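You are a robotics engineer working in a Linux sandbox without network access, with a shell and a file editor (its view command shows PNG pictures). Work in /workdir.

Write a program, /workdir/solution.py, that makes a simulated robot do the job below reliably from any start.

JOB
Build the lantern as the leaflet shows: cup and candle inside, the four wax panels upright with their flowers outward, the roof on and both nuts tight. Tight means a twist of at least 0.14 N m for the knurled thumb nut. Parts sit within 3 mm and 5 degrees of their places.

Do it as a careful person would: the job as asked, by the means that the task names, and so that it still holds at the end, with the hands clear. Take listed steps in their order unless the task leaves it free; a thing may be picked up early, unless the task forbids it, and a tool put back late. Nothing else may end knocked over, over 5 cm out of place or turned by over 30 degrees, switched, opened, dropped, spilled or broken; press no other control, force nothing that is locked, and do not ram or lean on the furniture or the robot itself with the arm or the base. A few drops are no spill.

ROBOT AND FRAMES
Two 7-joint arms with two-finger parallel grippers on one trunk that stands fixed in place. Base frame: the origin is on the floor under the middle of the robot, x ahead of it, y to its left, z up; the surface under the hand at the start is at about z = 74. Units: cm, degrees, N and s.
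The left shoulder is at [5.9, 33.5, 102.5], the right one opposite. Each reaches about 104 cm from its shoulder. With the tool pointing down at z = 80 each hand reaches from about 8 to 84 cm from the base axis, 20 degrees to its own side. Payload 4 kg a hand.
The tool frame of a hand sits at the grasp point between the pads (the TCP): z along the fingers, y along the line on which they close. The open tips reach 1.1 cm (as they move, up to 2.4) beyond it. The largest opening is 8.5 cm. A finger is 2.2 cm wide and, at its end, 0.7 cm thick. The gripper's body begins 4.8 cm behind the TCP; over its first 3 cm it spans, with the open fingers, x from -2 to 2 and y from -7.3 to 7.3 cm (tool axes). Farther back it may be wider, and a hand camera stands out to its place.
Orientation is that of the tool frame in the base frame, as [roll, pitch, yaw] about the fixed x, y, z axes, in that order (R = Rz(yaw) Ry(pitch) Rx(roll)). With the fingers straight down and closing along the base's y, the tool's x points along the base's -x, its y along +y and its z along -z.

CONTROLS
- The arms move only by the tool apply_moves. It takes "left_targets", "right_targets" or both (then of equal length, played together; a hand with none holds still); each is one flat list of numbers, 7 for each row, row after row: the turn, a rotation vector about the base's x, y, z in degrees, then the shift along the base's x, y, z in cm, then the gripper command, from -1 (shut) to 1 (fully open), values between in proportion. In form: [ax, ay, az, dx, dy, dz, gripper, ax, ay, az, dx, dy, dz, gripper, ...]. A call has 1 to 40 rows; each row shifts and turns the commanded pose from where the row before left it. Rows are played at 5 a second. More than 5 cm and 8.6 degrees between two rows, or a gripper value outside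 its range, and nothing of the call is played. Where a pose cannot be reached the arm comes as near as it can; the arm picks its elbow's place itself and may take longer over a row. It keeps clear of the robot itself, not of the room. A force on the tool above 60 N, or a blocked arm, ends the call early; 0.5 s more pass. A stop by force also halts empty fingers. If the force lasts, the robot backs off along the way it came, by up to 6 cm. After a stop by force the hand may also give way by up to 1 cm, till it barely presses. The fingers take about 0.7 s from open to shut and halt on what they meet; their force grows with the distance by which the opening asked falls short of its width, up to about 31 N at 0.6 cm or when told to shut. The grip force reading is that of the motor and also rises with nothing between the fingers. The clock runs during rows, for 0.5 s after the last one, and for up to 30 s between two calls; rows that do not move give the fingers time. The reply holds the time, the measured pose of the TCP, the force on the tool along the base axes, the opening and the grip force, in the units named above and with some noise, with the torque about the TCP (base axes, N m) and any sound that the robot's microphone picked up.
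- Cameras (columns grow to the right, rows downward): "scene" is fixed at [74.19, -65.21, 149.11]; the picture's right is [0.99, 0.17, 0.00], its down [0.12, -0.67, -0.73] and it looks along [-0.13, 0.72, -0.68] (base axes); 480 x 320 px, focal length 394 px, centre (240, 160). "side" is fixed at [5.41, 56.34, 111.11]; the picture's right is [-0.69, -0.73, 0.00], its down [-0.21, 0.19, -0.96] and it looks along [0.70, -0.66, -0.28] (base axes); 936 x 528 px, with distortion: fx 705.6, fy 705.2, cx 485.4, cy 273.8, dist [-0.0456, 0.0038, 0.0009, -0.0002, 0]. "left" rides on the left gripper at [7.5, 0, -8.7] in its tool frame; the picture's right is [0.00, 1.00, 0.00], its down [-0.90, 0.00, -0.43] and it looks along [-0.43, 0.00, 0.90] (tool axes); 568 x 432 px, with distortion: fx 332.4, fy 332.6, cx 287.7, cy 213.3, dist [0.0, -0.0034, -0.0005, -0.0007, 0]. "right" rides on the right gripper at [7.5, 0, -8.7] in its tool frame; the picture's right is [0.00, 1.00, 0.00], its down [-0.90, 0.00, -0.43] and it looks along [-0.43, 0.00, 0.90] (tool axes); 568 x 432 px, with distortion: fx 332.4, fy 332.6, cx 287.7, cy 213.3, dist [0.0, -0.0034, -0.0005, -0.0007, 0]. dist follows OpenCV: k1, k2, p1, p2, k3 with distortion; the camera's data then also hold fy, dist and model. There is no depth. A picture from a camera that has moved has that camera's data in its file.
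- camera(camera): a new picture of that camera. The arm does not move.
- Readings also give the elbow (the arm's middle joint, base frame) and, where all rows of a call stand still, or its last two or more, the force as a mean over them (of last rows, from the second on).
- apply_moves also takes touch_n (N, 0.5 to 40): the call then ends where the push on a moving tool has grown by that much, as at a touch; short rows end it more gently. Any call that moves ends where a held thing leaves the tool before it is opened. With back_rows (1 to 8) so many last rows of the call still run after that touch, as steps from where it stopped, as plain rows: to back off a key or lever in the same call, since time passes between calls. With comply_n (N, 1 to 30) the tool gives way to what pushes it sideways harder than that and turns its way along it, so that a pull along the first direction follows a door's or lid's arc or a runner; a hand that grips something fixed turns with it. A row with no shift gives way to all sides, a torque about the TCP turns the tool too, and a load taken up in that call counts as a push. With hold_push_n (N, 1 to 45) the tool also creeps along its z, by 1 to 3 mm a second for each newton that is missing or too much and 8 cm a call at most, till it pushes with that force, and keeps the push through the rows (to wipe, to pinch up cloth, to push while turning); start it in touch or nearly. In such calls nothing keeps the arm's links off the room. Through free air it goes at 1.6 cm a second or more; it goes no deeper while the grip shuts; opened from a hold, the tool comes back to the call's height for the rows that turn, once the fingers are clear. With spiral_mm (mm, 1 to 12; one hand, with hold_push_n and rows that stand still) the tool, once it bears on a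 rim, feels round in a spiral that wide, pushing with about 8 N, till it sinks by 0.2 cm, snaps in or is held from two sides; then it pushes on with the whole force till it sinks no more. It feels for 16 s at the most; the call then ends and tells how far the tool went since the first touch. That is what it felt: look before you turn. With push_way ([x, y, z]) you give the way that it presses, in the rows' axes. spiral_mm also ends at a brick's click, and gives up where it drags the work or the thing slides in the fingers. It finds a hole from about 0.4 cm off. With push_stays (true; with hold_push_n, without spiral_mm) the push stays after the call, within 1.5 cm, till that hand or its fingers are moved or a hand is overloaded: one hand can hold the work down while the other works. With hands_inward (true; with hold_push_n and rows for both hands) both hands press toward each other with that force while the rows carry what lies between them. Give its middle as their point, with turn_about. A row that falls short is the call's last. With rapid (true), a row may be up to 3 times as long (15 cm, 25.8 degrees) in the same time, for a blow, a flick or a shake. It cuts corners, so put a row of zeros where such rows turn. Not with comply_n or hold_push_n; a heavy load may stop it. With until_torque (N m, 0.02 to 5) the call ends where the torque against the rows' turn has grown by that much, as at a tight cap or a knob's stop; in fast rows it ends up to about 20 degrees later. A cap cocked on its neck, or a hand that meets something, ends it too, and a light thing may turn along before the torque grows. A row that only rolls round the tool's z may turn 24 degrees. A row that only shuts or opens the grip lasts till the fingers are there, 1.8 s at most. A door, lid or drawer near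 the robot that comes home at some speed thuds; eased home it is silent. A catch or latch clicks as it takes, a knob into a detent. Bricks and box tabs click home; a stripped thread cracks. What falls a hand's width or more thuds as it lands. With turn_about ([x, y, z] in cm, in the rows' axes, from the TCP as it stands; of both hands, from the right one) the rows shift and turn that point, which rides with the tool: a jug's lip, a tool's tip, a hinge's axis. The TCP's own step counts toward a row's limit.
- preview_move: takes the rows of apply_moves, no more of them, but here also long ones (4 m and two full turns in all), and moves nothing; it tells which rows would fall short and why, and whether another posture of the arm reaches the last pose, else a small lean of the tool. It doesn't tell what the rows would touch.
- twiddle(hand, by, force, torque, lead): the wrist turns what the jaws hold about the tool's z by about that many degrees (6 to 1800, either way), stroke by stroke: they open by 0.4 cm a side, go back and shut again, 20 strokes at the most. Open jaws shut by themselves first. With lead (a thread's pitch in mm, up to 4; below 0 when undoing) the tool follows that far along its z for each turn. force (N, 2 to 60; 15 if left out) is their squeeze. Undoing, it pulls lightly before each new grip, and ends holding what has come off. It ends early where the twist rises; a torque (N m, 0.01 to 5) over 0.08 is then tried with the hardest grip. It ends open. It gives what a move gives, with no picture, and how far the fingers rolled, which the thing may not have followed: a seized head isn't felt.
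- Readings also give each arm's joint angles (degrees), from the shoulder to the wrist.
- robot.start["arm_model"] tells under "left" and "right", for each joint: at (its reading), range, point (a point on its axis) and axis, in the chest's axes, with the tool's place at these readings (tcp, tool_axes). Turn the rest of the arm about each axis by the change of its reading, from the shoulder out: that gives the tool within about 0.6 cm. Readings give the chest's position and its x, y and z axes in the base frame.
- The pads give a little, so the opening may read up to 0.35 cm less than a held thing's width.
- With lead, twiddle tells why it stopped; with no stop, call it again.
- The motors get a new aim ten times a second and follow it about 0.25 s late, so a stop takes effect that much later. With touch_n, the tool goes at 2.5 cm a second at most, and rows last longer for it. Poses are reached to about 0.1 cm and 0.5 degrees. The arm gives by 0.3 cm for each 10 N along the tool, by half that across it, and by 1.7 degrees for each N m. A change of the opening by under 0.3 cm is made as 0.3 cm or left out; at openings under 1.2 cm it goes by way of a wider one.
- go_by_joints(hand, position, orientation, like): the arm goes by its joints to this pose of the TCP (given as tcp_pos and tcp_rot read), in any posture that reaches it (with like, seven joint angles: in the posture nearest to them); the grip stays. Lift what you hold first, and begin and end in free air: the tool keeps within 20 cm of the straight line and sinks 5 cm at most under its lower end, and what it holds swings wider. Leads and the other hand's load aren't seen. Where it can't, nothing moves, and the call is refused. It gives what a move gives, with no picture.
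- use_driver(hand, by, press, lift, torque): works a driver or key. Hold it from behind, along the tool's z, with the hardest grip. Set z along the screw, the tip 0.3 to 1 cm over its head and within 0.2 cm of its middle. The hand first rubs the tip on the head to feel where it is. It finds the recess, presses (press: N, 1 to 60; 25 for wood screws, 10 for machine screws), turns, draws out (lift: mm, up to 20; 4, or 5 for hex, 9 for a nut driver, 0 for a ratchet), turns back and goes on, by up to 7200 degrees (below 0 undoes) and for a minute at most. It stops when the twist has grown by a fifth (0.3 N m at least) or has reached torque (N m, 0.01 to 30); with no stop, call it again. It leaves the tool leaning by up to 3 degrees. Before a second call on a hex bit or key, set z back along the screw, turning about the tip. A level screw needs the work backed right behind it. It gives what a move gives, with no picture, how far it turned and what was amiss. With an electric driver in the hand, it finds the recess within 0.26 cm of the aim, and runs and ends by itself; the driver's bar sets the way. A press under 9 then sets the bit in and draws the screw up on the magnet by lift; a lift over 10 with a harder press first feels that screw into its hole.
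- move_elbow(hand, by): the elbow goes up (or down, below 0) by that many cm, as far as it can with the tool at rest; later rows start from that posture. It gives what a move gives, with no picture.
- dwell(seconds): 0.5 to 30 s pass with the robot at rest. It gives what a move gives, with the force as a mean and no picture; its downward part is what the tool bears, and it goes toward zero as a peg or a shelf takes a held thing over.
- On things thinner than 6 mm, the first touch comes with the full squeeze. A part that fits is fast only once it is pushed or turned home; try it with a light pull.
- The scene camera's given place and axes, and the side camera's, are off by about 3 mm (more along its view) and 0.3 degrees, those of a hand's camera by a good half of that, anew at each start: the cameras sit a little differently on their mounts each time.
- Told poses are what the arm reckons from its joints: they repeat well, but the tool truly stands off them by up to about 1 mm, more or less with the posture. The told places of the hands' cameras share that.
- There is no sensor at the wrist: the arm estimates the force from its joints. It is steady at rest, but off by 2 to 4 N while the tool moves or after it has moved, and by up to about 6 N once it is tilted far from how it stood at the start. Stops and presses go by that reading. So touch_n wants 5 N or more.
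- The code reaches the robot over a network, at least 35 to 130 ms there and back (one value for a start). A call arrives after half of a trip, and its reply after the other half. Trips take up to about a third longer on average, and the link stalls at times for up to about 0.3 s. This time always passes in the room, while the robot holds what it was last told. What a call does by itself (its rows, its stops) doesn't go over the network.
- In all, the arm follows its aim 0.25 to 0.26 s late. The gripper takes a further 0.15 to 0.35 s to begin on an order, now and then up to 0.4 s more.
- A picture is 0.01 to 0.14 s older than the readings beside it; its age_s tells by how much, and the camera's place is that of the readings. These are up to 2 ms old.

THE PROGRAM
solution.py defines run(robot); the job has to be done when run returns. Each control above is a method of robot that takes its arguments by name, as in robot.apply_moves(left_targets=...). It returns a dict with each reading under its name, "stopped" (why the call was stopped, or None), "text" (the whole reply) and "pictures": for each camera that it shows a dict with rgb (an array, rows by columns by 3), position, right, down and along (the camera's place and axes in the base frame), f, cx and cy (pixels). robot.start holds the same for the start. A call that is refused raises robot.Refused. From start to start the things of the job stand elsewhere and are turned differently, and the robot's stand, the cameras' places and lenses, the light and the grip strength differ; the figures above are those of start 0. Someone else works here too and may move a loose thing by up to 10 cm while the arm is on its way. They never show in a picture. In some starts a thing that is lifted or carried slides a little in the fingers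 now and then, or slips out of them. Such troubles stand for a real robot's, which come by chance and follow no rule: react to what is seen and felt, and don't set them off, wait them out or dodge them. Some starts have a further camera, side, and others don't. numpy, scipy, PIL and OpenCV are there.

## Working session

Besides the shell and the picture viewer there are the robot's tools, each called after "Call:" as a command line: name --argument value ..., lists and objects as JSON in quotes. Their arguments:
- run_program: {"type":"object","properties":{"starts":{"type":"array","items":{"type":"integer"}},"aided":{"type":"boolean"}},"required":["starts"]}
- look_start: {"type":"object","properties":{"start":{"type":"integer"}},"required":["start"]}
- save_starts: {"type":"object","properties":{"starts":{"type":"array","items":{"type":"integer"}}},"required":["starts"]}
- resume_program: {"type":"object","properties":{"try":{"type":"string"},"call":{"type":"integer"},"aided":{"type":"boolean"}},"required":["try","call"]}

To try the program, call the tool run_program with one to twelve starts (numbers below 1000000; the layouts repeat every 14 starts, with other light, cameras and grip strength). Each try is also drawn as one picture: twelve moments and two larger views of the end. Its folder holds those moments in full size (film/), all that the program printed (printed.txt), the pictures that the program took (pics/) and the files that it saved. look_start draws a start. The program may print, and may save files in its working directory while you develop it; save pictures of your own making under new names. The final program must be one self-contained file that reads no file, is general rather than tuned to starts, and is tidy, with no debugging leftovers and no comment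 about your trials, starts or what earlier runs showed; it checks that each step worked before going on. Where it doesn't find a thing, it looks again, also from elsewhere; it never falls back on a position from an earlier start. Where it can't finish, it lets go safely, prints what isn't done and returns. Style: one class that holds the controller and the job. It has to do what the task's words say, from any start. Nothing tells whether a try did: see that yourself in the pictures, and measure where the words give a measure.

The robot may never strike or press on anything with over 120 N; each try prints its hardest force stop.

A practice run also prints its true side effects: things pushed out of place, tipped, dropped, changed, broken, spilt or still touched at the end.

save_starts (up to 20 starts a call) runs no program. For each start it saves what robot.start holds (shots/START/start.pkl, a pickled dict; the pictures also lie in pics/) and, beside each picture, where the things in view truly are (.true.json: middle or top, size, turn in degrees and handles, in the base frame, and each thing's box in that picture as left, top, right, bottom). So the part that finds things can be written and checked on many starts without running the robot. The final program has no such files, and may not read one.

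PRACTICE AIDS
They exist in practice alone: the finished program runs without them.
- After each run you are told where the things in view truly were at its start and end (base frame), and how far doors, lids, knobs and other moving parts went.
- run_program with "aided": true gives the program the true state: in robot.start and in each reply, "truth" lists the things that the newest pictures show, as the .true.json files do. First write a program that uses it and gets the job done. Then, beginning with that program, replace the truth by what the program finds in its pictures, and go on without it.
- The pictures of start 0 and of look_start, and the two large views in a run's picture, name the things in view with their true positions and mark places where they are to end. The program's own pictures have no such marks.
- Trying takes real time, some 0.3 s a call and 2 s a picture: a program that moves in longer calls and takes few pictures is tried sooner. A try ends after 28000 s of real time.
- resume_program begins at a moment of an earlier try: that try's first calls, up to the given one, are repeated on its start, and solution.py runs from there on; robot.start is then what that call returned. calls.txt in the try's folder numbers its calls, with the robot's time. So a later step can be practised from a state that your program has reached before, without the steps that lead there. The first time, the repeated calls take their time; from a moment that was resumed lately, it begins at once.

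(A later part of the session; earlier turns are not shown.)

Call:
run_program --starts '[2,3,6,16]' --aided true

```text
start 2: the program ran to its end; ended at 170 s after 82 calls; force stops 0; side effects: none; picture: runs/009_start2/film.png
truly, at the start (base frame, cm): lantern frame middle [56.0, 0.9, 79.0], turned 135.0 degrees; candle cup middle [62.3, 18.0, 75.1], turned 93.0 degrees; votive candle middle [54.0, -15.1, 76.7], turned 150.0 degrees; flower wax panel middle [39.8, 2.4, 78.2], turned -39.0 degrees; flower wax panel middle [42.8, 6.2, 78.2], turned -39.0 degrees; flower wax panel middle [45.8, 9.9, 78.2], turned -39.0 degrees; flower wax panel middle [48.8, 13.7, 78.2], turned -39.0 degrees; lantern roof middle [70.8, -4.2, 76.3], turned -139.0 degrees; knurled thumb nut middle [59.5, 26.9, 74.8], turned 136.0 degrees; knurled thumb nut middle [65.1, 5.2, 74.8], turned 59.0 degrees; slotted panel block middle [44.3, 8.0, 75.0], turned -39.0 degrees
truly, at the end (base frame, cm): lantern frame middle [56.0, 0.9, 79.0], turned 135.0 degrees; candle cup middle [62.3, 18.0, 75.1], turned 93.0 degrees; votive candle middle [49.1, -8.3, 76.7], turned 151.0 degrees; flower wax panel middle [39.8, 2.4, 78.2], turned -39.0 degrees; flower wax panel middle [42.8, 6.2, 78.2], turned -39.0 degrees; flower wax panel middle [45.8, 9.9, 78.2], turned -39.0 degrees; flower wax panel middle [48.8, 13.7, 78.2], turned -39.0 degrees; lantern roof middle [70.8, -4.2, 76.3], turned -139.0 degrees; knurled thumb nut middle [59.5, 26.9, 74.8], turned 136.0 degrees; knurled thumb nut middle [65.1, 5.2, 74.8], turned 59.0 degrees; slotted panel block middle [44.3, 8.0, 75.0], turned -39.0 degrees

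start 3: the program ran to its end; ended at 189 s after 96 calls; force stops 0; side effects: none; picture: runs/009_start3/film.png
truly, at the start (base frame, cm): lantern frame middle [60.0, 0.0, 79.0], turned -58.0 degrees; candle cup middle [71.6, -29.1, 75.1], turned -77.0 degrees; votive candle middle [71.2, 5.1, 76.7], turned 126.0 degrees; flower wax panel middle [49.4, 10.0, 78.2], turned -28.0 degrees; flower wax panel middle [51.7, 14.3, 78.2], turned -28.0 degrees; flower wax panel middle [53.9, 18.5, 78.2], turned -28.0 degrees; flower wax panel middle [56.2, 22.8, 78.2], turned -28.0 degrees; lantern roof middle [79.3, -13.1, 76.3], turned 161.0 degrees; knurled thumb nut middle [34.5, 4.5, 74.8], turned 148.0 degrees; knurled thumb nut middle [46.3, -6.6, 74.8], turned -38.0 degrees; slotted panel block middle [52.8, 16.4, 75.0], turned -28.0 degrees; lantern leaflet middle [84.0, 20.3, 87.3], turned -50.0 degrees
truly, at the end (base frame, cm): lantern frame middle [60.0, 0.0, 79.0], turned -58.0 degrees; candle cup middle [71.6, -29.1, 75.1], turned -77.0 degrees; votive candle middle [71.2, 5.1, 76.7], turned 126.0 degrees; flower wax panel middle [49.4, 10.0, 78.2], turned -28.0 degrees; flower wax panel middle [51.7, 14.3, 78.2], turned -28.0 degrees; flower wax panel middle [53.9, 18.5, 78.2], turned -28.0 degrees; flower wax panel middle [56.2, 22.8, 78.2], turned -28.0 degrees; lantern roof middle [79.3, -13.1, 76.3], turned 161.0 degrees; knurled thumb nut middle [34.5, 4.5, 74.8], turned 148.0 degrees; knurled thumb nut middle [46.3, -6.6, 74.8], turned -38.0 degrees; slotted panel block middle [52.8, 16.4, 75.0], turned -28.0 degrees; lantern leaflet middle [84.0, 20.3, 87.3], turned -50.0 degrees

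start 6: the program ran to its end; ended at 200 s after 97 calls; force stops 0; side effects: none; picture: runs/009_start6/film.png
truly, at the start (base frame, cm): lantern frame middle [59.8, 3.0, 79.0], turned -142.0 degrees; candle cup middle [70.6, -33.9, 75.1], turned 144.0 degrees; votive candle middle [55.1, -9.6, 76.7], turned 21.0 degrees; flower wax panel middle [46.4, 7.8, 78.2], turned -37.0 degrees; flower wax panel middle [49.3, 11.7, 78.2], turned -37.0 degrees; flower wax panel middle [52.2, 15.5, 78.2], turned -37.0 degrees; flower wax panel middle [55.0, 19.4, 78.2], turned -37.0 degrees; lantern roof middle [74.1, -11.3, 76.3], turned -90.0 degrees; knurled thumb nut middle [52.6, -15.1, 74.8], turned -120.0 degrees; knurled thumb nut middle [66.5, -23.7, 74.8], turned -75.0 degrees; slotted panel block middle [50.7, 13.6, 75.0], turned -37.0 degrees; lantern leaflet middle [78.9, 19.3, 87.3], turned -45.0 degrees
truly, at the end (base frame, cm): lantern frame middle [59.8, 3.0, 79.0], turned -142.0 degrees; candle cup middle [70.6, -33.9, 75.1], turned 144.0 degrees; votive candle middle [55.1, -9.6, 76.7], turned 21.0 degrees; flower wax panel middle [46.4, 7.8, 78.2], turned -37.0 degrees; flower wax panel middle [49.3, 11.7, 78.2], turned -37.0 degrees; flower wax panel middle [52.2, 15.5, 78.2], turned -37.0 degrees; flower wax panel middle [55.0, 19.4, 78.2], turned -37.0 degrees; lantern roof middle [74.1, -11.3, 76.3], turned -90.0 degrees; knurled thumb nut middle [52.6, -15.1, 74.8], turned -120.0 degrees; knurled thumb nut middle [66.5, -23.7, 74.8], turned -75.0 degrees; slotted panel block middle [50.7, 13.6, 75.0], turned -37.0 degrees; lantern leaflet middle [78.9, 19.3, 87.3], turned -45.0 degrees

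start 16: the program ran to its end; ended at 166 s after 81 calls; force stops 0; side effects: none; picture: runs/009_start16/film.png
truly, at the start (base frame, cm): lantern frame middle [56.0, 0.9, 79.0], turned 135.0 degrees; candle cup middle [62.3, 18.0, 75.1], turned 93.0 degrees; votive candle middle [54.0, -15.1, 76.7], turned 150.0 degrees; flower wax panel middle [39.8, 2.4, 78.2], turned -39.0 degrees; flower wax panel middle [42.8, 6.2, 78.2], turned -39.0 degrees; flower wax panel middle [45.8, 9.9, 78.2], turned -39.0 degrees; flower wax panel middle [48.8, 13.7, 78.2], turned -39.0 degrees; lantern roof middle [70.8, -4.2, 76.3], turned -139.0 degrees; knurled thumb nut middle [59.5, 26.9, 74.8], turned 136.0 degrees; knurled thumb nut middle [65.1, 5.2, 74.8], turned 59.0 degrees; slotted panel block middle [44.3, 8.1, 75.0], turned -39.0 degrees
truly, at the end (base frame, cm): lantern frame middle [56.0, 0.9, 79.0], turned 135.0 degrees; candle cup middle [62.3, 18.0, 75.1], turned 93.0 degrees; votive candle middle [54.0, -15.1, 76.7], turned 150.0 degrees; flower wax panel middle [39.8, 2.4, 78.2], turned -39.0 degrees; flower wax panel middle [42.8, 6.2, 78.2], turned -39.0 degrees; flower wax panel middle [45.8, 9.9, 78.2], turned -39.0 degrees; flower wax panel middle [48.8, 13.7, 78.2], turned -39.0 degrees; lantern roof middle [70.8, -4.2, 76.3], turned -139.0 degrees; knurled thumb nut middle [59.5, 26.9, 74.8], turned 136.0 degrees; knurled thumb nut middle [65.1, 5.2, 74.8], turned 59.0 degrees; slotted panel block middle [44.3, 8.1, 75.0], turned -39.0 degrees
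```

```bash
cd /workdir; cat mk.sh; wc -l src/* dev/*.py; ls runs
```

```text
#!/bin/sh
cd /workdir
if [ "$1" = final ]; then cat src/a_vision.py src/b_job.py > solution.py; else cat src/a_vision.py src/b_job.py dev/harness.py $1 > solution.py; fi
cat src/a_vision.py src/b_job.py > dev/sol.py
python -m py_compile solution.py && wc -l solution.py
   540 src/a_vision.py
   527 src/b_job.py
    23 dev/cam.py
    17 dev/dv.py
    42 dev/exp_base.py
    21 dev/exp_cal.py
    12 dev/exp_nut.py
    37 dev/exp_survey.py
    43 dev/geo_frame.py
    37 dev/geo_rest.py
    66 dev/harness.py
    36 dev/rv.py
     8 dev/sheet.py
  1067 dev/sol.py
    10 dev/t1.py
     8 dev/t_cam.py
    15 dev/t_close.py
    15 dev/t_col.py
    26 dev/t_fit.py
    21 dev/t_pads.py
    19 dev/t_post.py
    21 dev/t_search.py
    15 dev/truth.py
    90 dev/vis0.py
  2716 total
002_start0
003_start5
004_start5
006_start0
006_start1
006_start10
006_start11
006_start2
006_start3
006_start4
006_start5
006_start6
006_start7
006_start8
006_start9
007_start2
008_start2
009_start16
009_start2
009_start3
009_start6
```

```bash
cd /workdir; cat src/a_vision.py
```

```text
"""Builds the wax panel lantern: cup, candle, four panels, roof and two thumb nuts.

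Things are found by matching simple solid models to the pictures of the hand cameras.
Lengths are in cm, angles in degrees and forces in N; a pose is a 4 x 4 matrix.
"""
from types import SimpleNamespace as Record

import cv2
import numpy as np
from numpy.linalg import inv, norm
from scipy.ndimage import gaussian_filter1d
from scipy.spatial import ConvexHull
from scipy.spatial.transform import Rotation

# ---------------------------------------------------------------- poses

UP = np.array([0.0, 0.0, 1.0])


def pose(place=(0, 0, 0), turn=(0, 0, 0)):
    """The pose with this origin and this rotation vector."""
    T = np.eye(4)
    T[:3, :3] = Rotation.from_rotvec(turn, degrees=True).as_matrix()
    T[:3, 3] = place
    return T


def put(T, points):
    return np.asarray(points, float) @ T[:3, :3].T + T[:3, 3]


def turn_of(T):
    return Rotation.from_matrix(T[:3, :3]).as_rotvec(degrees=True)


def bearing(vector):
    return np.degrees(np.arctan2(vector[1], vector[0]))


def toward(angle):
    return np.array([np.cos(np.radians(angle)), np.sin(np.radians(angle)), 0.0])


def wrap(angle):
    return (angle + 180) % 360 - 180


def tilt_of(T):
    """The angle between a pose's z axis and the vertical."""
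    return np.degrees(np.arccos(np.clip(T[2, 2], -1, 1)))


def downward(place, heading, lean=0.0):
    """A tool pose with the fingers down, the camera toward heading and the tips leaning that way."""
    return pose(place, heading * UP) @ pose(turn=(180, 0, 0)) @ pose(turn=(0, lean, 0))


# ---------------------------------------------------------------- solid models

TABLE, DARK, BRASS, RED, WAX, WOOD, UNKNOWN = range(7)
COLOURS = np.array([[115, 145, 168], [48, 49, 51], [150, 120, 35], [185, 55, 80],
                    [190, 185, 165], [130, 98, 62], [0, 0, 0]], np.float32)


def circle(radius, x=0.0, y=0.0, count=32):
    angles = np.arange(count) * 2 * np.pi / count
    return np.c_[x + radius * np.cos(angles), y + radius * np.sin(angles)]


def box(x0, x1, y0, y1):
    return np.array([[x0, y0], [x1, y0], [x1, y1], [x0, y1]], float)


def rounded(half_x, half_y, radius):
    angles = np.radians(np.add.outer([0, 90, 180, 270], [0, 22.5, 45, 67.5, 90])).ravel()
    centres = np.repeat([[1, 1], [-1, 1], [-1, -1], [1, -1]], 5, 0) * [half_x - radius, half_y - radius]
    return centres + radius * np.c_[np.cos(angles), np.sin(angles)]


def at_height(points, z):
    return np.c_[points, np.full(len(points), z)]


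def solid(foot, z0, z1, stuff, top=None):
    """A convex prism or frustum, as its face planes and its edges (two ends, two face normals)."""
    low, high = at_height(foot, z0), at_height(foot if top is None else top, z1)
    next_low, next_high = np.roll(low, -1, 0), np.roll(high, -1, 0)
    side = np.cross(next_low - low, high - low)
    side /= norm(side, axis=1)[:, None]
    side *= np.sign(np.sum(side * (low + high - (low + high).mean(0)), 1))[:, None]
    up = np.tile(UP, (len(low), 1))
    planes = np.r_[np.c_[side, np.sum(side * low, 1)], [[0, 0, -1, -z0], [0, 0, 1, z1]]]
    edges = np.concatenate([np.stack([low, next_low, side, -up], 1), np.stack([high, next_high, side, up], 1),
                            np.stack([low, high, side, np.roll(side, 1, 0)], 1)])
    return Record(planes=planes, edges=edges, first=np.array([0]), stuff=np.array([stuff]))


def joined(*shapes):
    starts = np.cumsum([0] + [len(shape.planes) for shape in shapes])
    return Record(planes=np.concatenate([shape.planes for shape in shapes]),
                  edges=np.concatenate([shape.edges for shape in shapes]),
                  first=np.concatenate([shape.first + start for shape, start in zip(shapes, starts)]),
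                  stuff=np.concatenate([shape.stuff for shape in shapes]))


def moved(shape, T):
    normals = shape.planes[:, :3] @ T[:3, :3].T
    edges = shape.edges @ T[:3, :3].T
    edges[:, :2] += T[:3, 3]
    return Record(planes=np.c_[normals, shape.planes[:, 3] + normals @ T[:3, 3]], edges=edges,
                  first=shape.first, stuff=shape.stuff)


def distance(shape, points):
    """A lower bound of each point's distance from the shape."""
    beyond = points @ shape.planes[:, :3].T - shape.planes[:, 3]
    return np.maximum.reduceat(beyond, shape.first, axis=-1).min(-1)


def cast(shape, eye, points):
    """Where the rays from the eye first meet the shape (1 is at the points), and what stuff they meet."""
    slope = (points - eye) @ shape.planes[:, :3].T
    slope[np.abs(slope) < 1e-9] = 1e-9
    way = (shape.planes[:, 3] - shape.planes[:, :3] @ eye) / slope
    enter = np.maximum.reduceat(np.where(slope < 0, way, -np.inf), shape.first, 1)
    leave = np.minimum.reduceat(np.where(slope > 0, way, np.inf), shape.first, 1)
    enter[(enter > leave) | (enter < 0)] = np.inf
    first = enter.min(1)
    return first, np.where(np.isinf(first), TABLE, shape.stuff[enter.argmin(1)])


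# ---------------------------------------------------------------- the kit

TABLE_Z = 74.0
BASE_TOP, POST_TOP, STUD_TOP = 1.4, 8.7, 10.0
RECESS_FLOOR, CUP_FLOOR, ROOF_PLATE = 1.0, 0.2, 0.3
GROOVE = 4.6
PANEL_HEIGHT, SLOT_FLOOR = 7.2, 0.6
SLOTS = (-7.2, -2.4, 2.4, 7.2)
CORNERS = np.array([[1, 1], [-1, 1], [-1, -1], [1, -1]])
STUDS = GROOVE * CORNERS[::2]
STUD = joined(solid(circle(0.3, count=16), POST_TOP, STUD_TOP - 0.18, BRASS),
              solid(circle(0.3, count=16), STUD_TOP - 0.18, STUD_TOP, BRASS, circle(0.18, count=16)))


def frame_shape():
    sections = (box(4.0, 5.2, 4.0, 5.2), box(3.6, 4.01, 4.85, 5.2), box(4.85, 5.2, 3.6, 4.01), box(3.6, 4.1, 3.6, 4.1))
    return joined(solid(rounded(5.7, 5.7, 0.4), 0.12, BASE_TOP, DARK),
                  *[solid(section * corner, BASE_TOP, POST_TOP, DARK) for corner in CORNERS for section in sections],
                  *[moved(STUD, pose((x, y, 0))) for x, y in STUDS])


def square_ring(half_x, half_y, count=4):
    corners = CORNERS * [half_x, half_y]
    return np.concatenate([a + (b - a) * k / count for a, b in zip(corners, np.roll(corners, 1, 0))
                           for k in range(count)]).reshape(-1, 2)


def row(x0, x1, y, count):
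    return np.c_[np.linspace(x0, x1, count), np.full(count, y)]


# Each kind has a shape, its height, the turn after which it looks the same (0 if round), its radius on the
# table, and probes: points at one height that show a certain colour from every side.
KINDS = {
    'leaflet': Record(
        shape=solid(box(-21, 21, 0, 19.5), 0, 26.5, UNKNOWN, box(-21, 21, 18.5, 19.5)),
        height=26.5, period=360, radius=21.0,
        probes=[('pale', 0.6, row(-20, 20, 0.7, 15)), ('solid', 6.0, row(-20, 20, 5.5, 9)),
                ('solid', 0.0, row(-19, 19, 9.0, 9)), ('free', 0.0, row(-20, 20, -1.2, 15)),
                ('free', 0.0, np.array([[-22.5, 1.0], [22.5, 1.0], [-22.5, 4.0], [22.5, 4.0]]))]),
    'frame': Record(
        shape=frame_shape(), height=STUD_TOP, period=180, radius=8.0,
        probes=[('dark', 0.8, np.r_[square_ring(5.0, 5.0), circle(2.0, count=4)]),
                ('dark', 5.0, GROOVE * CORNERS), ('dark', 7.8, GROOVE * CORNERS), ('warm', 9.3, STUDS),
                ('free', 0.0, square_ring(7.0, 7.0))]),
    'block': Record(
        shape=joined(*[solid(box(-4.8, 4.8, y0, y1), 0, 2.0, WOOD) for y0, y1 in
                       ((-9.2, -7.58), (-6.82, -2.78), (-2.02, 2.02), (2.78, 6.82), (7.58, 9.2))]),
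        height=2.0, period=180, radius=10.4,
        probes=[('timber', 1.8, square_ring(4.3, 8.7, 6)),
                ('warm', 1.8, np.concatenate([row(-3, 3, y, 3) for y in (-8.5, -4.8, 0, 4.8, 8.5)])),
                ('free', 0.0, square_ring(5.9, 10.3, 6))]),
    'roof': Record(
        shape=joined(solid(rounded(5.8, 5.8, 0.5), 0, ROOF_PLATE, DARK),
                     solid(circle(3.6), ROOF_PLATE, 1.8, DARK, circle(1.69)), solid(circle(1.69), 1.8, 4.3, DARK),
                     solid(circle(1.75), 4.3, 4.6, BRASS), solid(circle(1.45), 4.3, 4.601, DARK)),
        height=4.6, period=90, radius=8.0,
        probes=[('dark', 0.2, square_ring(5.1, 5.1)), ('warm', 4.5, circle(1.6, count=12)),
                ('dark', 4.5, circle(0.5, count=4)), ('free', 0.0, square_ring(6.8, 6.8))]),
    'cup': Record(
        shape=solid(circle(2.2), 0, 2.2, BRASS), height=2.2, period=0, radius=2.2,
        probes=[('gold', 1.0, circle(0.9, count=6)), ('warm', 1.8, circle(1.8, count=10)),
                ('free', 0.0, circle(3.4, count=12))]),
    'candle': Record(
        shape=solid(circle(1.8), 0, 4.5, RED), height=5.4, period=0, radius=1.8,
        probes=[('red', 1.0, circle(1.2, count=8)), ('red', 4.0, circle(1.3, count=8)),
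                ('free', 0.0, circle(3.2, count=12))]),
    'nut': Record(
        shape=joined(solid(circle(0.68), 0, 0.55, BRASS), solid(circle(1.03), 0.55, 1.55, BRASS),
                     solid(circle(1.03), 1.55, 1.7, BRASS, circle(0.9))),
        height=1.7, period=0, radius=1.05,
        probes=[('gold', 1.2, circle(0.3, count=3)), ('warm', 1.2, circle(0.7, count=6)),
                ('free', 0.0, circle(2.0, count=10)), ('free', 1.2, circle(1.7, count=10))]),
    'panel': Record(
        shape=moved(solid(rounded(3.95, 3.6, 0.08), -0.25, 0.25, WAX), pose((0, 0, 3.6), (90, 0, 0))),
        height=PANEL_HEIGHT, period=180, radius=4.0,
        probes=[('pale', 7.0, row(-3.5, 3.5, 0, 8))]),
}


def seats(place, quarters):
    return [pose(turn=90 * quarter * UP) @ pose(place) for quarter in quarters]


# How each part is held: its width between the pads, the heights of the finger tips and of the top of the hold
# above its foot, and where. How it is fitted: its seats in the frame, the turns about the vertical that a seat
# allows, and the level in the frame at which it first meets its guide. A panel's flowers face its -y.
PARTS = {
    'frame': Record(width=1.6, tips=5.7, top=POST_TOP, holds=4.4 * CORNERS, headings=range(0, 360, 90)),
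    'cup': Record(width=4.4, tips=0.8, top=2.2, holds=[(0, 0)], headings=range(0, 360, 15),
                  seats=seats((0, 0, RECESS_FLOOR), [0]), turns=(0, 90, 180, 270), entry=BASE_TOP),
    'candle': Record(width=3.6, tips=2.5, top=4.4, holds=[(0, 0)], headings=range(0, 360, 15),
                     seats=seats((0, 0, RECESS_FLOOR + CUP_FLOOR), [0]), turns=(0, 90, 180, 270),
                     entry=RECESS_FLOOR + 2.2),
    'panel': Record(width=0.5, tips=5.0, top=PANEL_HEIGHT, holds=[(0, 0)], headings=(0, 180),
                    seats=seats((0, -GROOVE, BASE_TOP), range(4)), turns=(0,), entry=POST_TOP),
    'roof': Record(width=3.45, tips=2.3, top=4.6, holds=[(0, 0)], headings=range(0, 360, 15),
                   seats=seats((0, 0, POST_TOP), [0]), turns=(0, 180), entry=STUD_TOP),
    'nut': Record(width=2.08, tips=0.5, top=1.6, holds=[(0, 0)], headings=range(0, 360, 15),
                  seats=seats((GROOVE, GROOVE, POST_TOP + ROOF_PLATE), [0, 2]), turns=(0, 90, 180, 270),
                  entry=STUD_TOP),
}

# ---------------------------------------------------------------- the hand

CAMERA = pose((7.5, 0, -8.7)) @ pose(turn=(0, -25.48, 0)) @ pose(turn=(0, 0, 90))
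FULL_OPENING = 8.5
PAD_LENGTH, PAD_HALF_WIDTH, PAD_THICKNESS = 3.75, 1.1, 0.7


def tip_reach(opening):
    """How far the finger tips reach beyond the TCP; they advance as the linkage shuts."""
    return np.sqrt(32.66 - (opening / 2 - 0.5) ** 2) - 3.2


def pads_shape(opening):
    face = rounded(PAD_HALF_WIDTH, PAD_LENGTH / 2, 0.35)
    pad = solid(face, -PAD_THICKNESS / 2, PAD_THICKNESS / 2, DARK)
    y, z = (opening + PAD_THICKNESS) / 2, tip_reach(opening) - PAD_LENGTH / 2
    return joined(*[moved(pad, pose((0, side * y, z), (90, 0, 0))) for side in (-1, 1)])


def links_shape(opening):
    """A generous cover of the finger links behind the pads."""
    y, tip = opening / 2, tip_reach(opening)
    solids = []
    for side in ([1, -1], [1, 1]):
        solids += [solid(box(-0.9, 0.9, y + 0.6, y + 2.2) * side, tip - 3.5, tip - 0.1, UNKNOWN,
                         box(-0.9, 0.9, y + 0.6, y + 1.5) * side),
                   solid(box(-1.5, 1.5, y - 0.05, y + 2.4) * side, tip - 6.5, tip - 3.4, UNKNOWN),
                   solid(box(-2.0, 2.0, min(y + 0.3, 1.0), 7.5) * side, -8.0, tip - 4.4, UNKNOWN,
                         box(-2.0, 2.0, y + 0.3, y + 3.4) * side)]
    return joined(*solids)


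def hand_balls(opening):
    """Balls (x, y, z, radius in the tool frame) that cover the gripper, its camera and the wrist."""
    y, tip = opening / 2, tip_reach(opening)
    balls = [(x, y + 0.4, tip - back, 0.5) for x in (-0.65, 0.65) for back in (0.5, 1.5, 2.5, 3.5)]
    balls += [(0, y + 0.8, tip - back, 0.8) for back in (1.5, 2.8)]
    balls += [(0, y + 1.3, tip - 4.7, 1.5), (0, min(y + 2.4, 5.6), tip - 6.3, 2.0), (0, 2.2, -6.6, 2.1),
              (0, 4.9, -8.3, 2.0), (5.5, 2.5, -17.5, 2.6)]
    balls += [(x, -y, z, radius) for x, y, z, radius in balls]
    balls += [(0, 0, -z, 4.6) for z in (11, 14.5, 18, 22, 26, 30)] + [(7.9, 0, -9.8, 2.2), (5, 0, -11.5, 1.8)]
    return np.array(balls)


# ---------------------------------------------------------------- pictures

def ramp(value, low, high):
    return np.clip((value - low) / (high - low), 0, 1)


def tones(rgb):
    """Lightness, yellowness and redness, in which the stuffs differ whatever the shade."""
    log = np.log(np.maximum(rgb, 0) + 12)
    red, green, blue = np.moveaxis(log, -1, 0)
    return np.stack([log.mean(-1), np.minimum(red + green - 2 * blue, 1.0), np.minimum(2 * (red - green), 1.0)], -1)


TONES = tones(COLOURS)


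def balanced(rgb):
    """The picture scaled so that the table, its bluest wide area, has the usual colour."""
    rgb = rgb.astype(np.float32)
    pixels = cv2.blur(rgb, (5, 5))[::4, ::4].reshape(-1, 3)
    pixels = pixels[pixels[:, 2] > 0.6 * np.percentile(pixels[:, 2], 80)]
    blueness = (pixels[:, 2] - pixels[:, 0]) / (pixels[:, 2] + pixels[:, 0] + 1)
    table = np.median(pixels[blueness >= np.percentile(blueness, 65)], 0)
    return rgb * (COLOURS[TABLE] / np.maximum(table, 1))


def colour_maps(rgb):
    """For each colour name, how well each pixel fits it, from 0 to 1."""
    red, green, blue = np.moveaxis(cv2.GaussianBlur(rgb, (0, 0), 0.6), -1, 0)
    light = (red + green + blue) / COLOURS[TABLE].sum()
    warmth = (red - blue) / (red + blue + 20)
    yellow = (green - blue) / (green + blue + 20)
    free = ramp(light, 0.4, 0.52) * ramp(-warmth, 0.05, 0.1)
    warm = ramp(yellow, 0.06, 0.16)
    pale = ramp(light, 0.6, 0.8) * ramp(warmth, -0.08, -0.03) * ramp(-warmth, -0.24, -0.17)
    return {'free': free, 'solid': 1 - free, 'warm': warm, 'pale': pale, 'gold': ramp(yellow, 0.24, 0.38),
            'timber': np.maximum(warm, pale),
            'dark': ramp(-light, -0.7, -0.52) * ramp(-warmth, -0.2, -0.1) * (1 - free),
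            'red': ramp((red - green) / (red + green + 20), 0.15, 0.3) * ramp(-yellow, -0.08, 0.0)}


def make_view(picture, mount, opening):
    """A hand camera's picture with its pose; mount corrects the told pose of the camera."""
    left, _, right = np.linalg.svd(np.c_[picture['right'], picture['down'], picture['along']])
    told = pose(picture['position'])
    told[:3, :3] = left @ right
    rgb = balanced(picture['rgb'])
    return Record(rgb=rgb, tones=tones(rgb), maps=None, T=told @ mount, tool=told @ inv(CAMERA), opening=opening,
                  focal=np.array([picture['f'], picture.get('fy', picture['f'])]),
                  centre=np.array([picture['cx'], picture['cy']]) - 0.5, lens=picture.get('dist', np.zeros(5)))


def hand_in(view):
    return moved(joined(pads_shape(view.opening), links_shape(view.opening)), view.tool)


def project(view, points):
    local = (points - view.T[:3, 3]) @ view.T[:3, :3]
    depth = np.maximum(local[..., 2], 1e-3)
    x, y = np.clip(local[..., 0] / depth, -3, 3), np.clip(local[..., 1] / depth, -3, 3)
    k1, k2, p1, p2 = view.lens[:4]
    r2 = np.minimum(x * x + y * y, 2)
    scale = 1 + k1 * r2 + k2 * r2 * r2
    return np.stack([x * scale + 2 * p1 * x * y + p2 * (r2 + 2 * x * x),
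                     y * scale + 2 * p2 * x * y + p1 * (r2 + 2 * y * y)], -1) * view.focal + view.centre


def sample(image, pixels):
    """The image's values at a two-dimensional array of pixel places; zero outside."""
    return cv2.remap(image, pixels.astype(np.float32), None, cv2.INTER_LINEAR)


def maps_of(view):
    """The view's colour maps, blanked where the hand hides the table; 'seen' marks the rest."""
    if view.maps is None:
        height, width = view.rgb.shape[:2]
        columns, rows = np.meshgrid(np.arange(2, width, 4), np.arange(2, height, 4))
        rays = np.c_[(np.c_[columns.ravel(), rows.ravel()] - view.centre) / view.focal, np.ones(rows.size)]
        clear = np.isinf(cast(hand_in(view), view.T[:3, 3], put(view.T, rays))[0]).reshape(rows.shape)
        seen = cv2.erode(cv2.resize(clear.astype(np.float32), (width, height)), np.ones((9, 9), np.uint8))
        view.maps = {name: fits * seen for name, fits in colour_maps(view.rgb).items()}
        view.maps['seen'] = seen
    return view.maps


def evidence(views, colour, points):
    """How well points fit a colour: free space needs one view that sees the table, a solid needs them all."""
    pixels = [project(view, points) for view in views]
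    fits = np.array([sample(maps_of(view)[colour], at) for view, at in zip(views, pixels)])
    seen = np.sum([sample(maps_of(view)['seen'], at) for view, at in zip(views, pixels)], 0)
    unseen = np.maximum(1 - seen, 0)
    return (fits.max(0) if colour == 'free' else fits.sum(0) / np.maximum(seen, 1)) + 0.35 * unseen


def search(views, kind, centre, span, step=0.4):
    """The likeliest standing places of a kind of thing around a centre, as (score, pose), the best first."""
    probes, period = KINDS[kind].probes, KINDS[kind].period
    border = int(max(norm(points, axis=1).max() for _, _, points in probes) / step) + 2
    count = int(span / step)
    axis = np.arange(-count - border, count + border + 1) * step
    grid = np.stack(np.meshgrid(centre[0] + axis, centre[1] + axis, [TABLE_Z], indexing='ij'), -1)[:, :, 0]
    layers = [evidence(views, colour, grid + z * UP).astype(np.float32) for colour, z, _ in probes]
    size = 2 * count + 1
    best, best_yaw = np.zeros((size, size)), np.zeros((size, size))
    for yaw in np.arange(0, period or 1, 3 if kind == 'leaflet' else 5):
        score = 1.0
        for layer, (_, _, points) in zip(layers, probes):
            cells = np.round(points @ pose(turn=yaw * UP)[:2, :2].T / step).astype(int) + border
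            score = score * (0.02 + sum(layer[i:i + size, j:j + size] for i, j in cells) / len(cells))
        best_yaw[score > best] = yaw
        best = np.maximum(best, score)
    best = cv2.GaussianBlur(best, (0, 0), 0.7) ** (1 / len(probes))
    places = grid[border:-border, border:-border]
    found = []
    for _ in range(5):
        cell = np.unravel_index(best.argmax(), best.shape)
        found.append((best[cell], pose(places[cell], best_yaw[cell] * UP)))
        best[norm(places - places[cell], axis=2) < max(2.0, 0.6 * KINDS[kind].radius)] = 0
    return found


def outline(view, shape, around):
    """Visible points on the shape's edges where two stuffs meet in the picture."""
    eye = view.T[:3, 3]
    start, end, normal_a, normal_b = shape.edges.transpose(1, 0, 2)
    front_a, front_b = np.sum((eye - start) * normal_a, 1) > 0, np.sum((eye - start) * normal_b, 1) > 0
    shown = (front_a != front_b) | (front_a & (np.sum(normal_a * normal_b, 1) < 0.7))
    start, end = start[shown], end[shown]
    lengths = norm(project(view, start) - project(view, end), axis=1)
    counts = np.clip(np.round(lengths / 3), lengths > 0.5, 100).astype(int)
    edge = np.repeat(np.arange(len(counts)), counts)
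    share = (np.arange(len(edge)) - np.repeat(np.cumsum(counts) - counts, counts) + 0.5) / counts[edge]
    points = start[edge] + (end - start)[edge] * share[:, None]
    across = np.cross((end - start)[edge], points - eye)
    across *= (norm(points - eye, axis=1) / norm(across, axis=1) / view.focal[0])[:, None]
    scene = joined(shape, *around)
    pixels = project(view, points)
    keep = np.all((pixels > 5) & (pixels < np.array(view.rgb.shape[1::-1]) - 6), 1)
    keep[keep] = cast(scene, eye, points[keep])[0] > 0.998
    points, across, pixels = points[keep], across[keep], pixels[keep]
    far_a, a, b, far_b = [cast(scene, eye, points + k * across)[1] for k in (-2.5, -0.05, 0.05, 2.5)]
    keep = (a == far_a) & (b == far_b) & (a != b) & (a != UNKNOWN) & (b != UNKNOWN)
    keep &= norm(TONES[a] - TONES[b], axis=1) > 0.6
    normals = project(view, points + across) - pixels
    normals /= norm(normals, axis=1)[:, None]
    return Record(points=points[keep], pixels=pixels[keep], normals=normals[keep],
                  contrast=(TONES[b] - TONES[a])[keep])


def find_edges(view, line, reach):
    """For each outline point the nearest fitting edge in the picture, and whether there is one."""
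    if not len(line.points):
        return line.pixels, np.zeros(0, bool)
    pitch = 0.25
    offsets = np.arange(-reach - 3, reach + 3.01, pitch)
    pixels = line.pixels[:, None] + offsets[:, None] * line.normals[:, None]
    index = np.arange(len(pixels))

    def slope(profiles, direction):
        along = np.einsum('ijk,ik->ij', profiles, direction) / (np.sum(direction ** 2, 1)[:, None] + 1e-6)
        return gaussian_filter1d(along, 0.7 / pitch, axis=1, order=1, mode='nearest') / pitch

    rough = slope(sample(view.tones, pixels), line.contrast)
    peaks = (rough >= np.roll(rough, 1, 1)) & (rough >= np.roll(rough, -1, 1)) & (np.abs(offsets) <= reach)
    strength = rough * peaks * (1 - 0.4 * (offsets / reach) ** 2)
    peak = np.clip(strength.argmax(1), 8, len(offsets) - 9)
    colours = sample(view.rgb, pixels)
    fine = slope(colours, colours[index, peak + 7] - colours[index, peak - 7])
    top = np.where(np.abs(offsets - offsets[peak, None]) <= 1, fine, -np.inf).argmax(1)
    before, at, after = fine[index, top - 1], fine[index, top], fine[index, top + 1]
    shift = offsets[top] + pitch * np.clip(0.5 * (before - after) / np.minimum(before - 2 * at + after, -1e-9), -1, 1)
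    return line.pixels + shift[:, None] * line.normals, strength.max(1) > 0.06


def align(trace, slack, reaches):
    """Finds the small motion (shift, turn) that lays outlines on the edges in their pictures.

    trace(motion) lists (view, outline, locate), where locate(other_motion) gives the outline's pixels.
    slack is the expected size of each of the six components. Returns the motion as a pose, the share of
    the outline that lies on edges, and the number of outline points.
    """
    slack = np.maximum(slack, 1e-4)
    x, support, count = np.zeros(6), 0.0, 0
    for reach in reaches:
        marks = [(line, locate, *find_edges(view, line, reach)) for view, line, locate in trace(pose(x[:3], x[3:]))]
        count = sum(len(line.points) for line, *_ in marks)
        if count < 8:
            return pose(x[:3], x[3:]), 0.0, count

        def misses(x):
            motion = pose(x[:3], x[3:])
            return np.concatenate([np.sum((locate(motion) - edges) * line.normals, 1)[found]
                                   for line, locate, edges, found in marks])

        for _ in range(4):
            miss = misses(x)
            change = np.stack([(misses(x + 1e-3 * unit) - miss) / 1e-3 for unit in np.eye(6)], 1) * slack
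            weighted = change.T / (1 + (miss / (0.25 * reach)) ** 2) / max(0.25 * reach, 0.8) ** 2
            x = x - slack * np.linalg.solve(weighted @ change + np.eye(6), weighted @ miss + x / slack)
        support = np.sum(np.abs(misses(x)) < 1.0) / count
    return pose(x[:3], x[3:]), support, count


def fit(views, shape, T, slack, around=(), pivot=None, reaches=(12, 6, 3, 2)):
    """Refines a shape's pose. slack is in the axes of pivot (the pose itself if left out)."""
    pivot = T if pivot is None else pivot
    local = inv(pivot) @ T

    def trace(motion):
        traced = []
        for view in views:
            line = outline(view, moved(shape, pivot @ motion @ local), [hand_in(view), *around])
            points = put(inv(pivot @ motion), line.points)
            traced.append((view, line, lambda other, v=view, p=points: project(v, put(pivot @ other, p))))
        return traced

    motion, support, count = align(trace, slack, reaches)
    return Record(T=pivot @ motion @ local, support=support, count=count)


def fit_mount(views):
    """How a camera truly sits on its hand, judged by where the finger pads show in its pictures."""
    def trace(motion):
        traced = []
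        for view in views:
            shift = view.tool @ motion
            line = outline(view, moved(pads_shape(view.opening), shift), [moved(links_shape(view.opening), shift)])
            points = put(inv(shift), line.points)
            traced.append((view, line, lambda other, v=view, p=points: project(v, put(v.tool @ other, p))))
        return traced

    motion, support, _ = align(trace, [0.2, 0.2, 0.2, 0.02, 0.02, 0.02], (14, 8, 4, 2, 2))
    return inv(CAMERA) @ inv(motion) @ CAMERA, support


def flower_share(views, T, side, around):
    """How much of a panel's face (side is -1 or 1 along its y) is coloured, and how many pixels show it."""
    xs, zs = np.meshgrid(np.linspace(-2.8, 2.8, 15), np.linspace(3.6, 6.2, 8))
    points = put(T, np.c_[xs.ravel(), np.full(xs.size, 0.26 * side), zs.ravel()])
    coloured = area = 0.0
    for view in views:
        eye = view.T[:3, 3]
        rays = eye - points
        facing = side * rays @ T[:3, 1] / norm(rays, axis=1)
        pixels = project(view, points)[None]
        shown = (facing > 0.2) & (sample(maps_of(view)['seen'], pixels)[0] > 0.9)
        shown &= cast(joined(*around), eye, points)[0] > 0.99
        weight = shown * 0.15 * facing * (view.focal[0] / norm(rays, axis=1)) ** 2
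        red, green, blue = np.log(sample(view.rgb, pixels)[0] + 12).T
        coloured += weight @ ((red - green > 0.2) | (blue - green > 0.15))
        area += weight.sum()
    return coloured / max(area, 1), area


def spot_contrast(view, points, inner, outer):
    """For each point of a level face, how much the colour within inner differs from the ring at outer."""
    def colours(radius):
        ring = points[:, None] + at_height(circle(radius, count=8), 0)
        return sample(view.rgb, project(view, ring))

    seen = sample(maps_of(view)['seen'], project(view, points)[None])[0] > 0.9
    return seen * norm(colours(inner).mean(1) - np.median(colours(outer), 1), axis=1)
```

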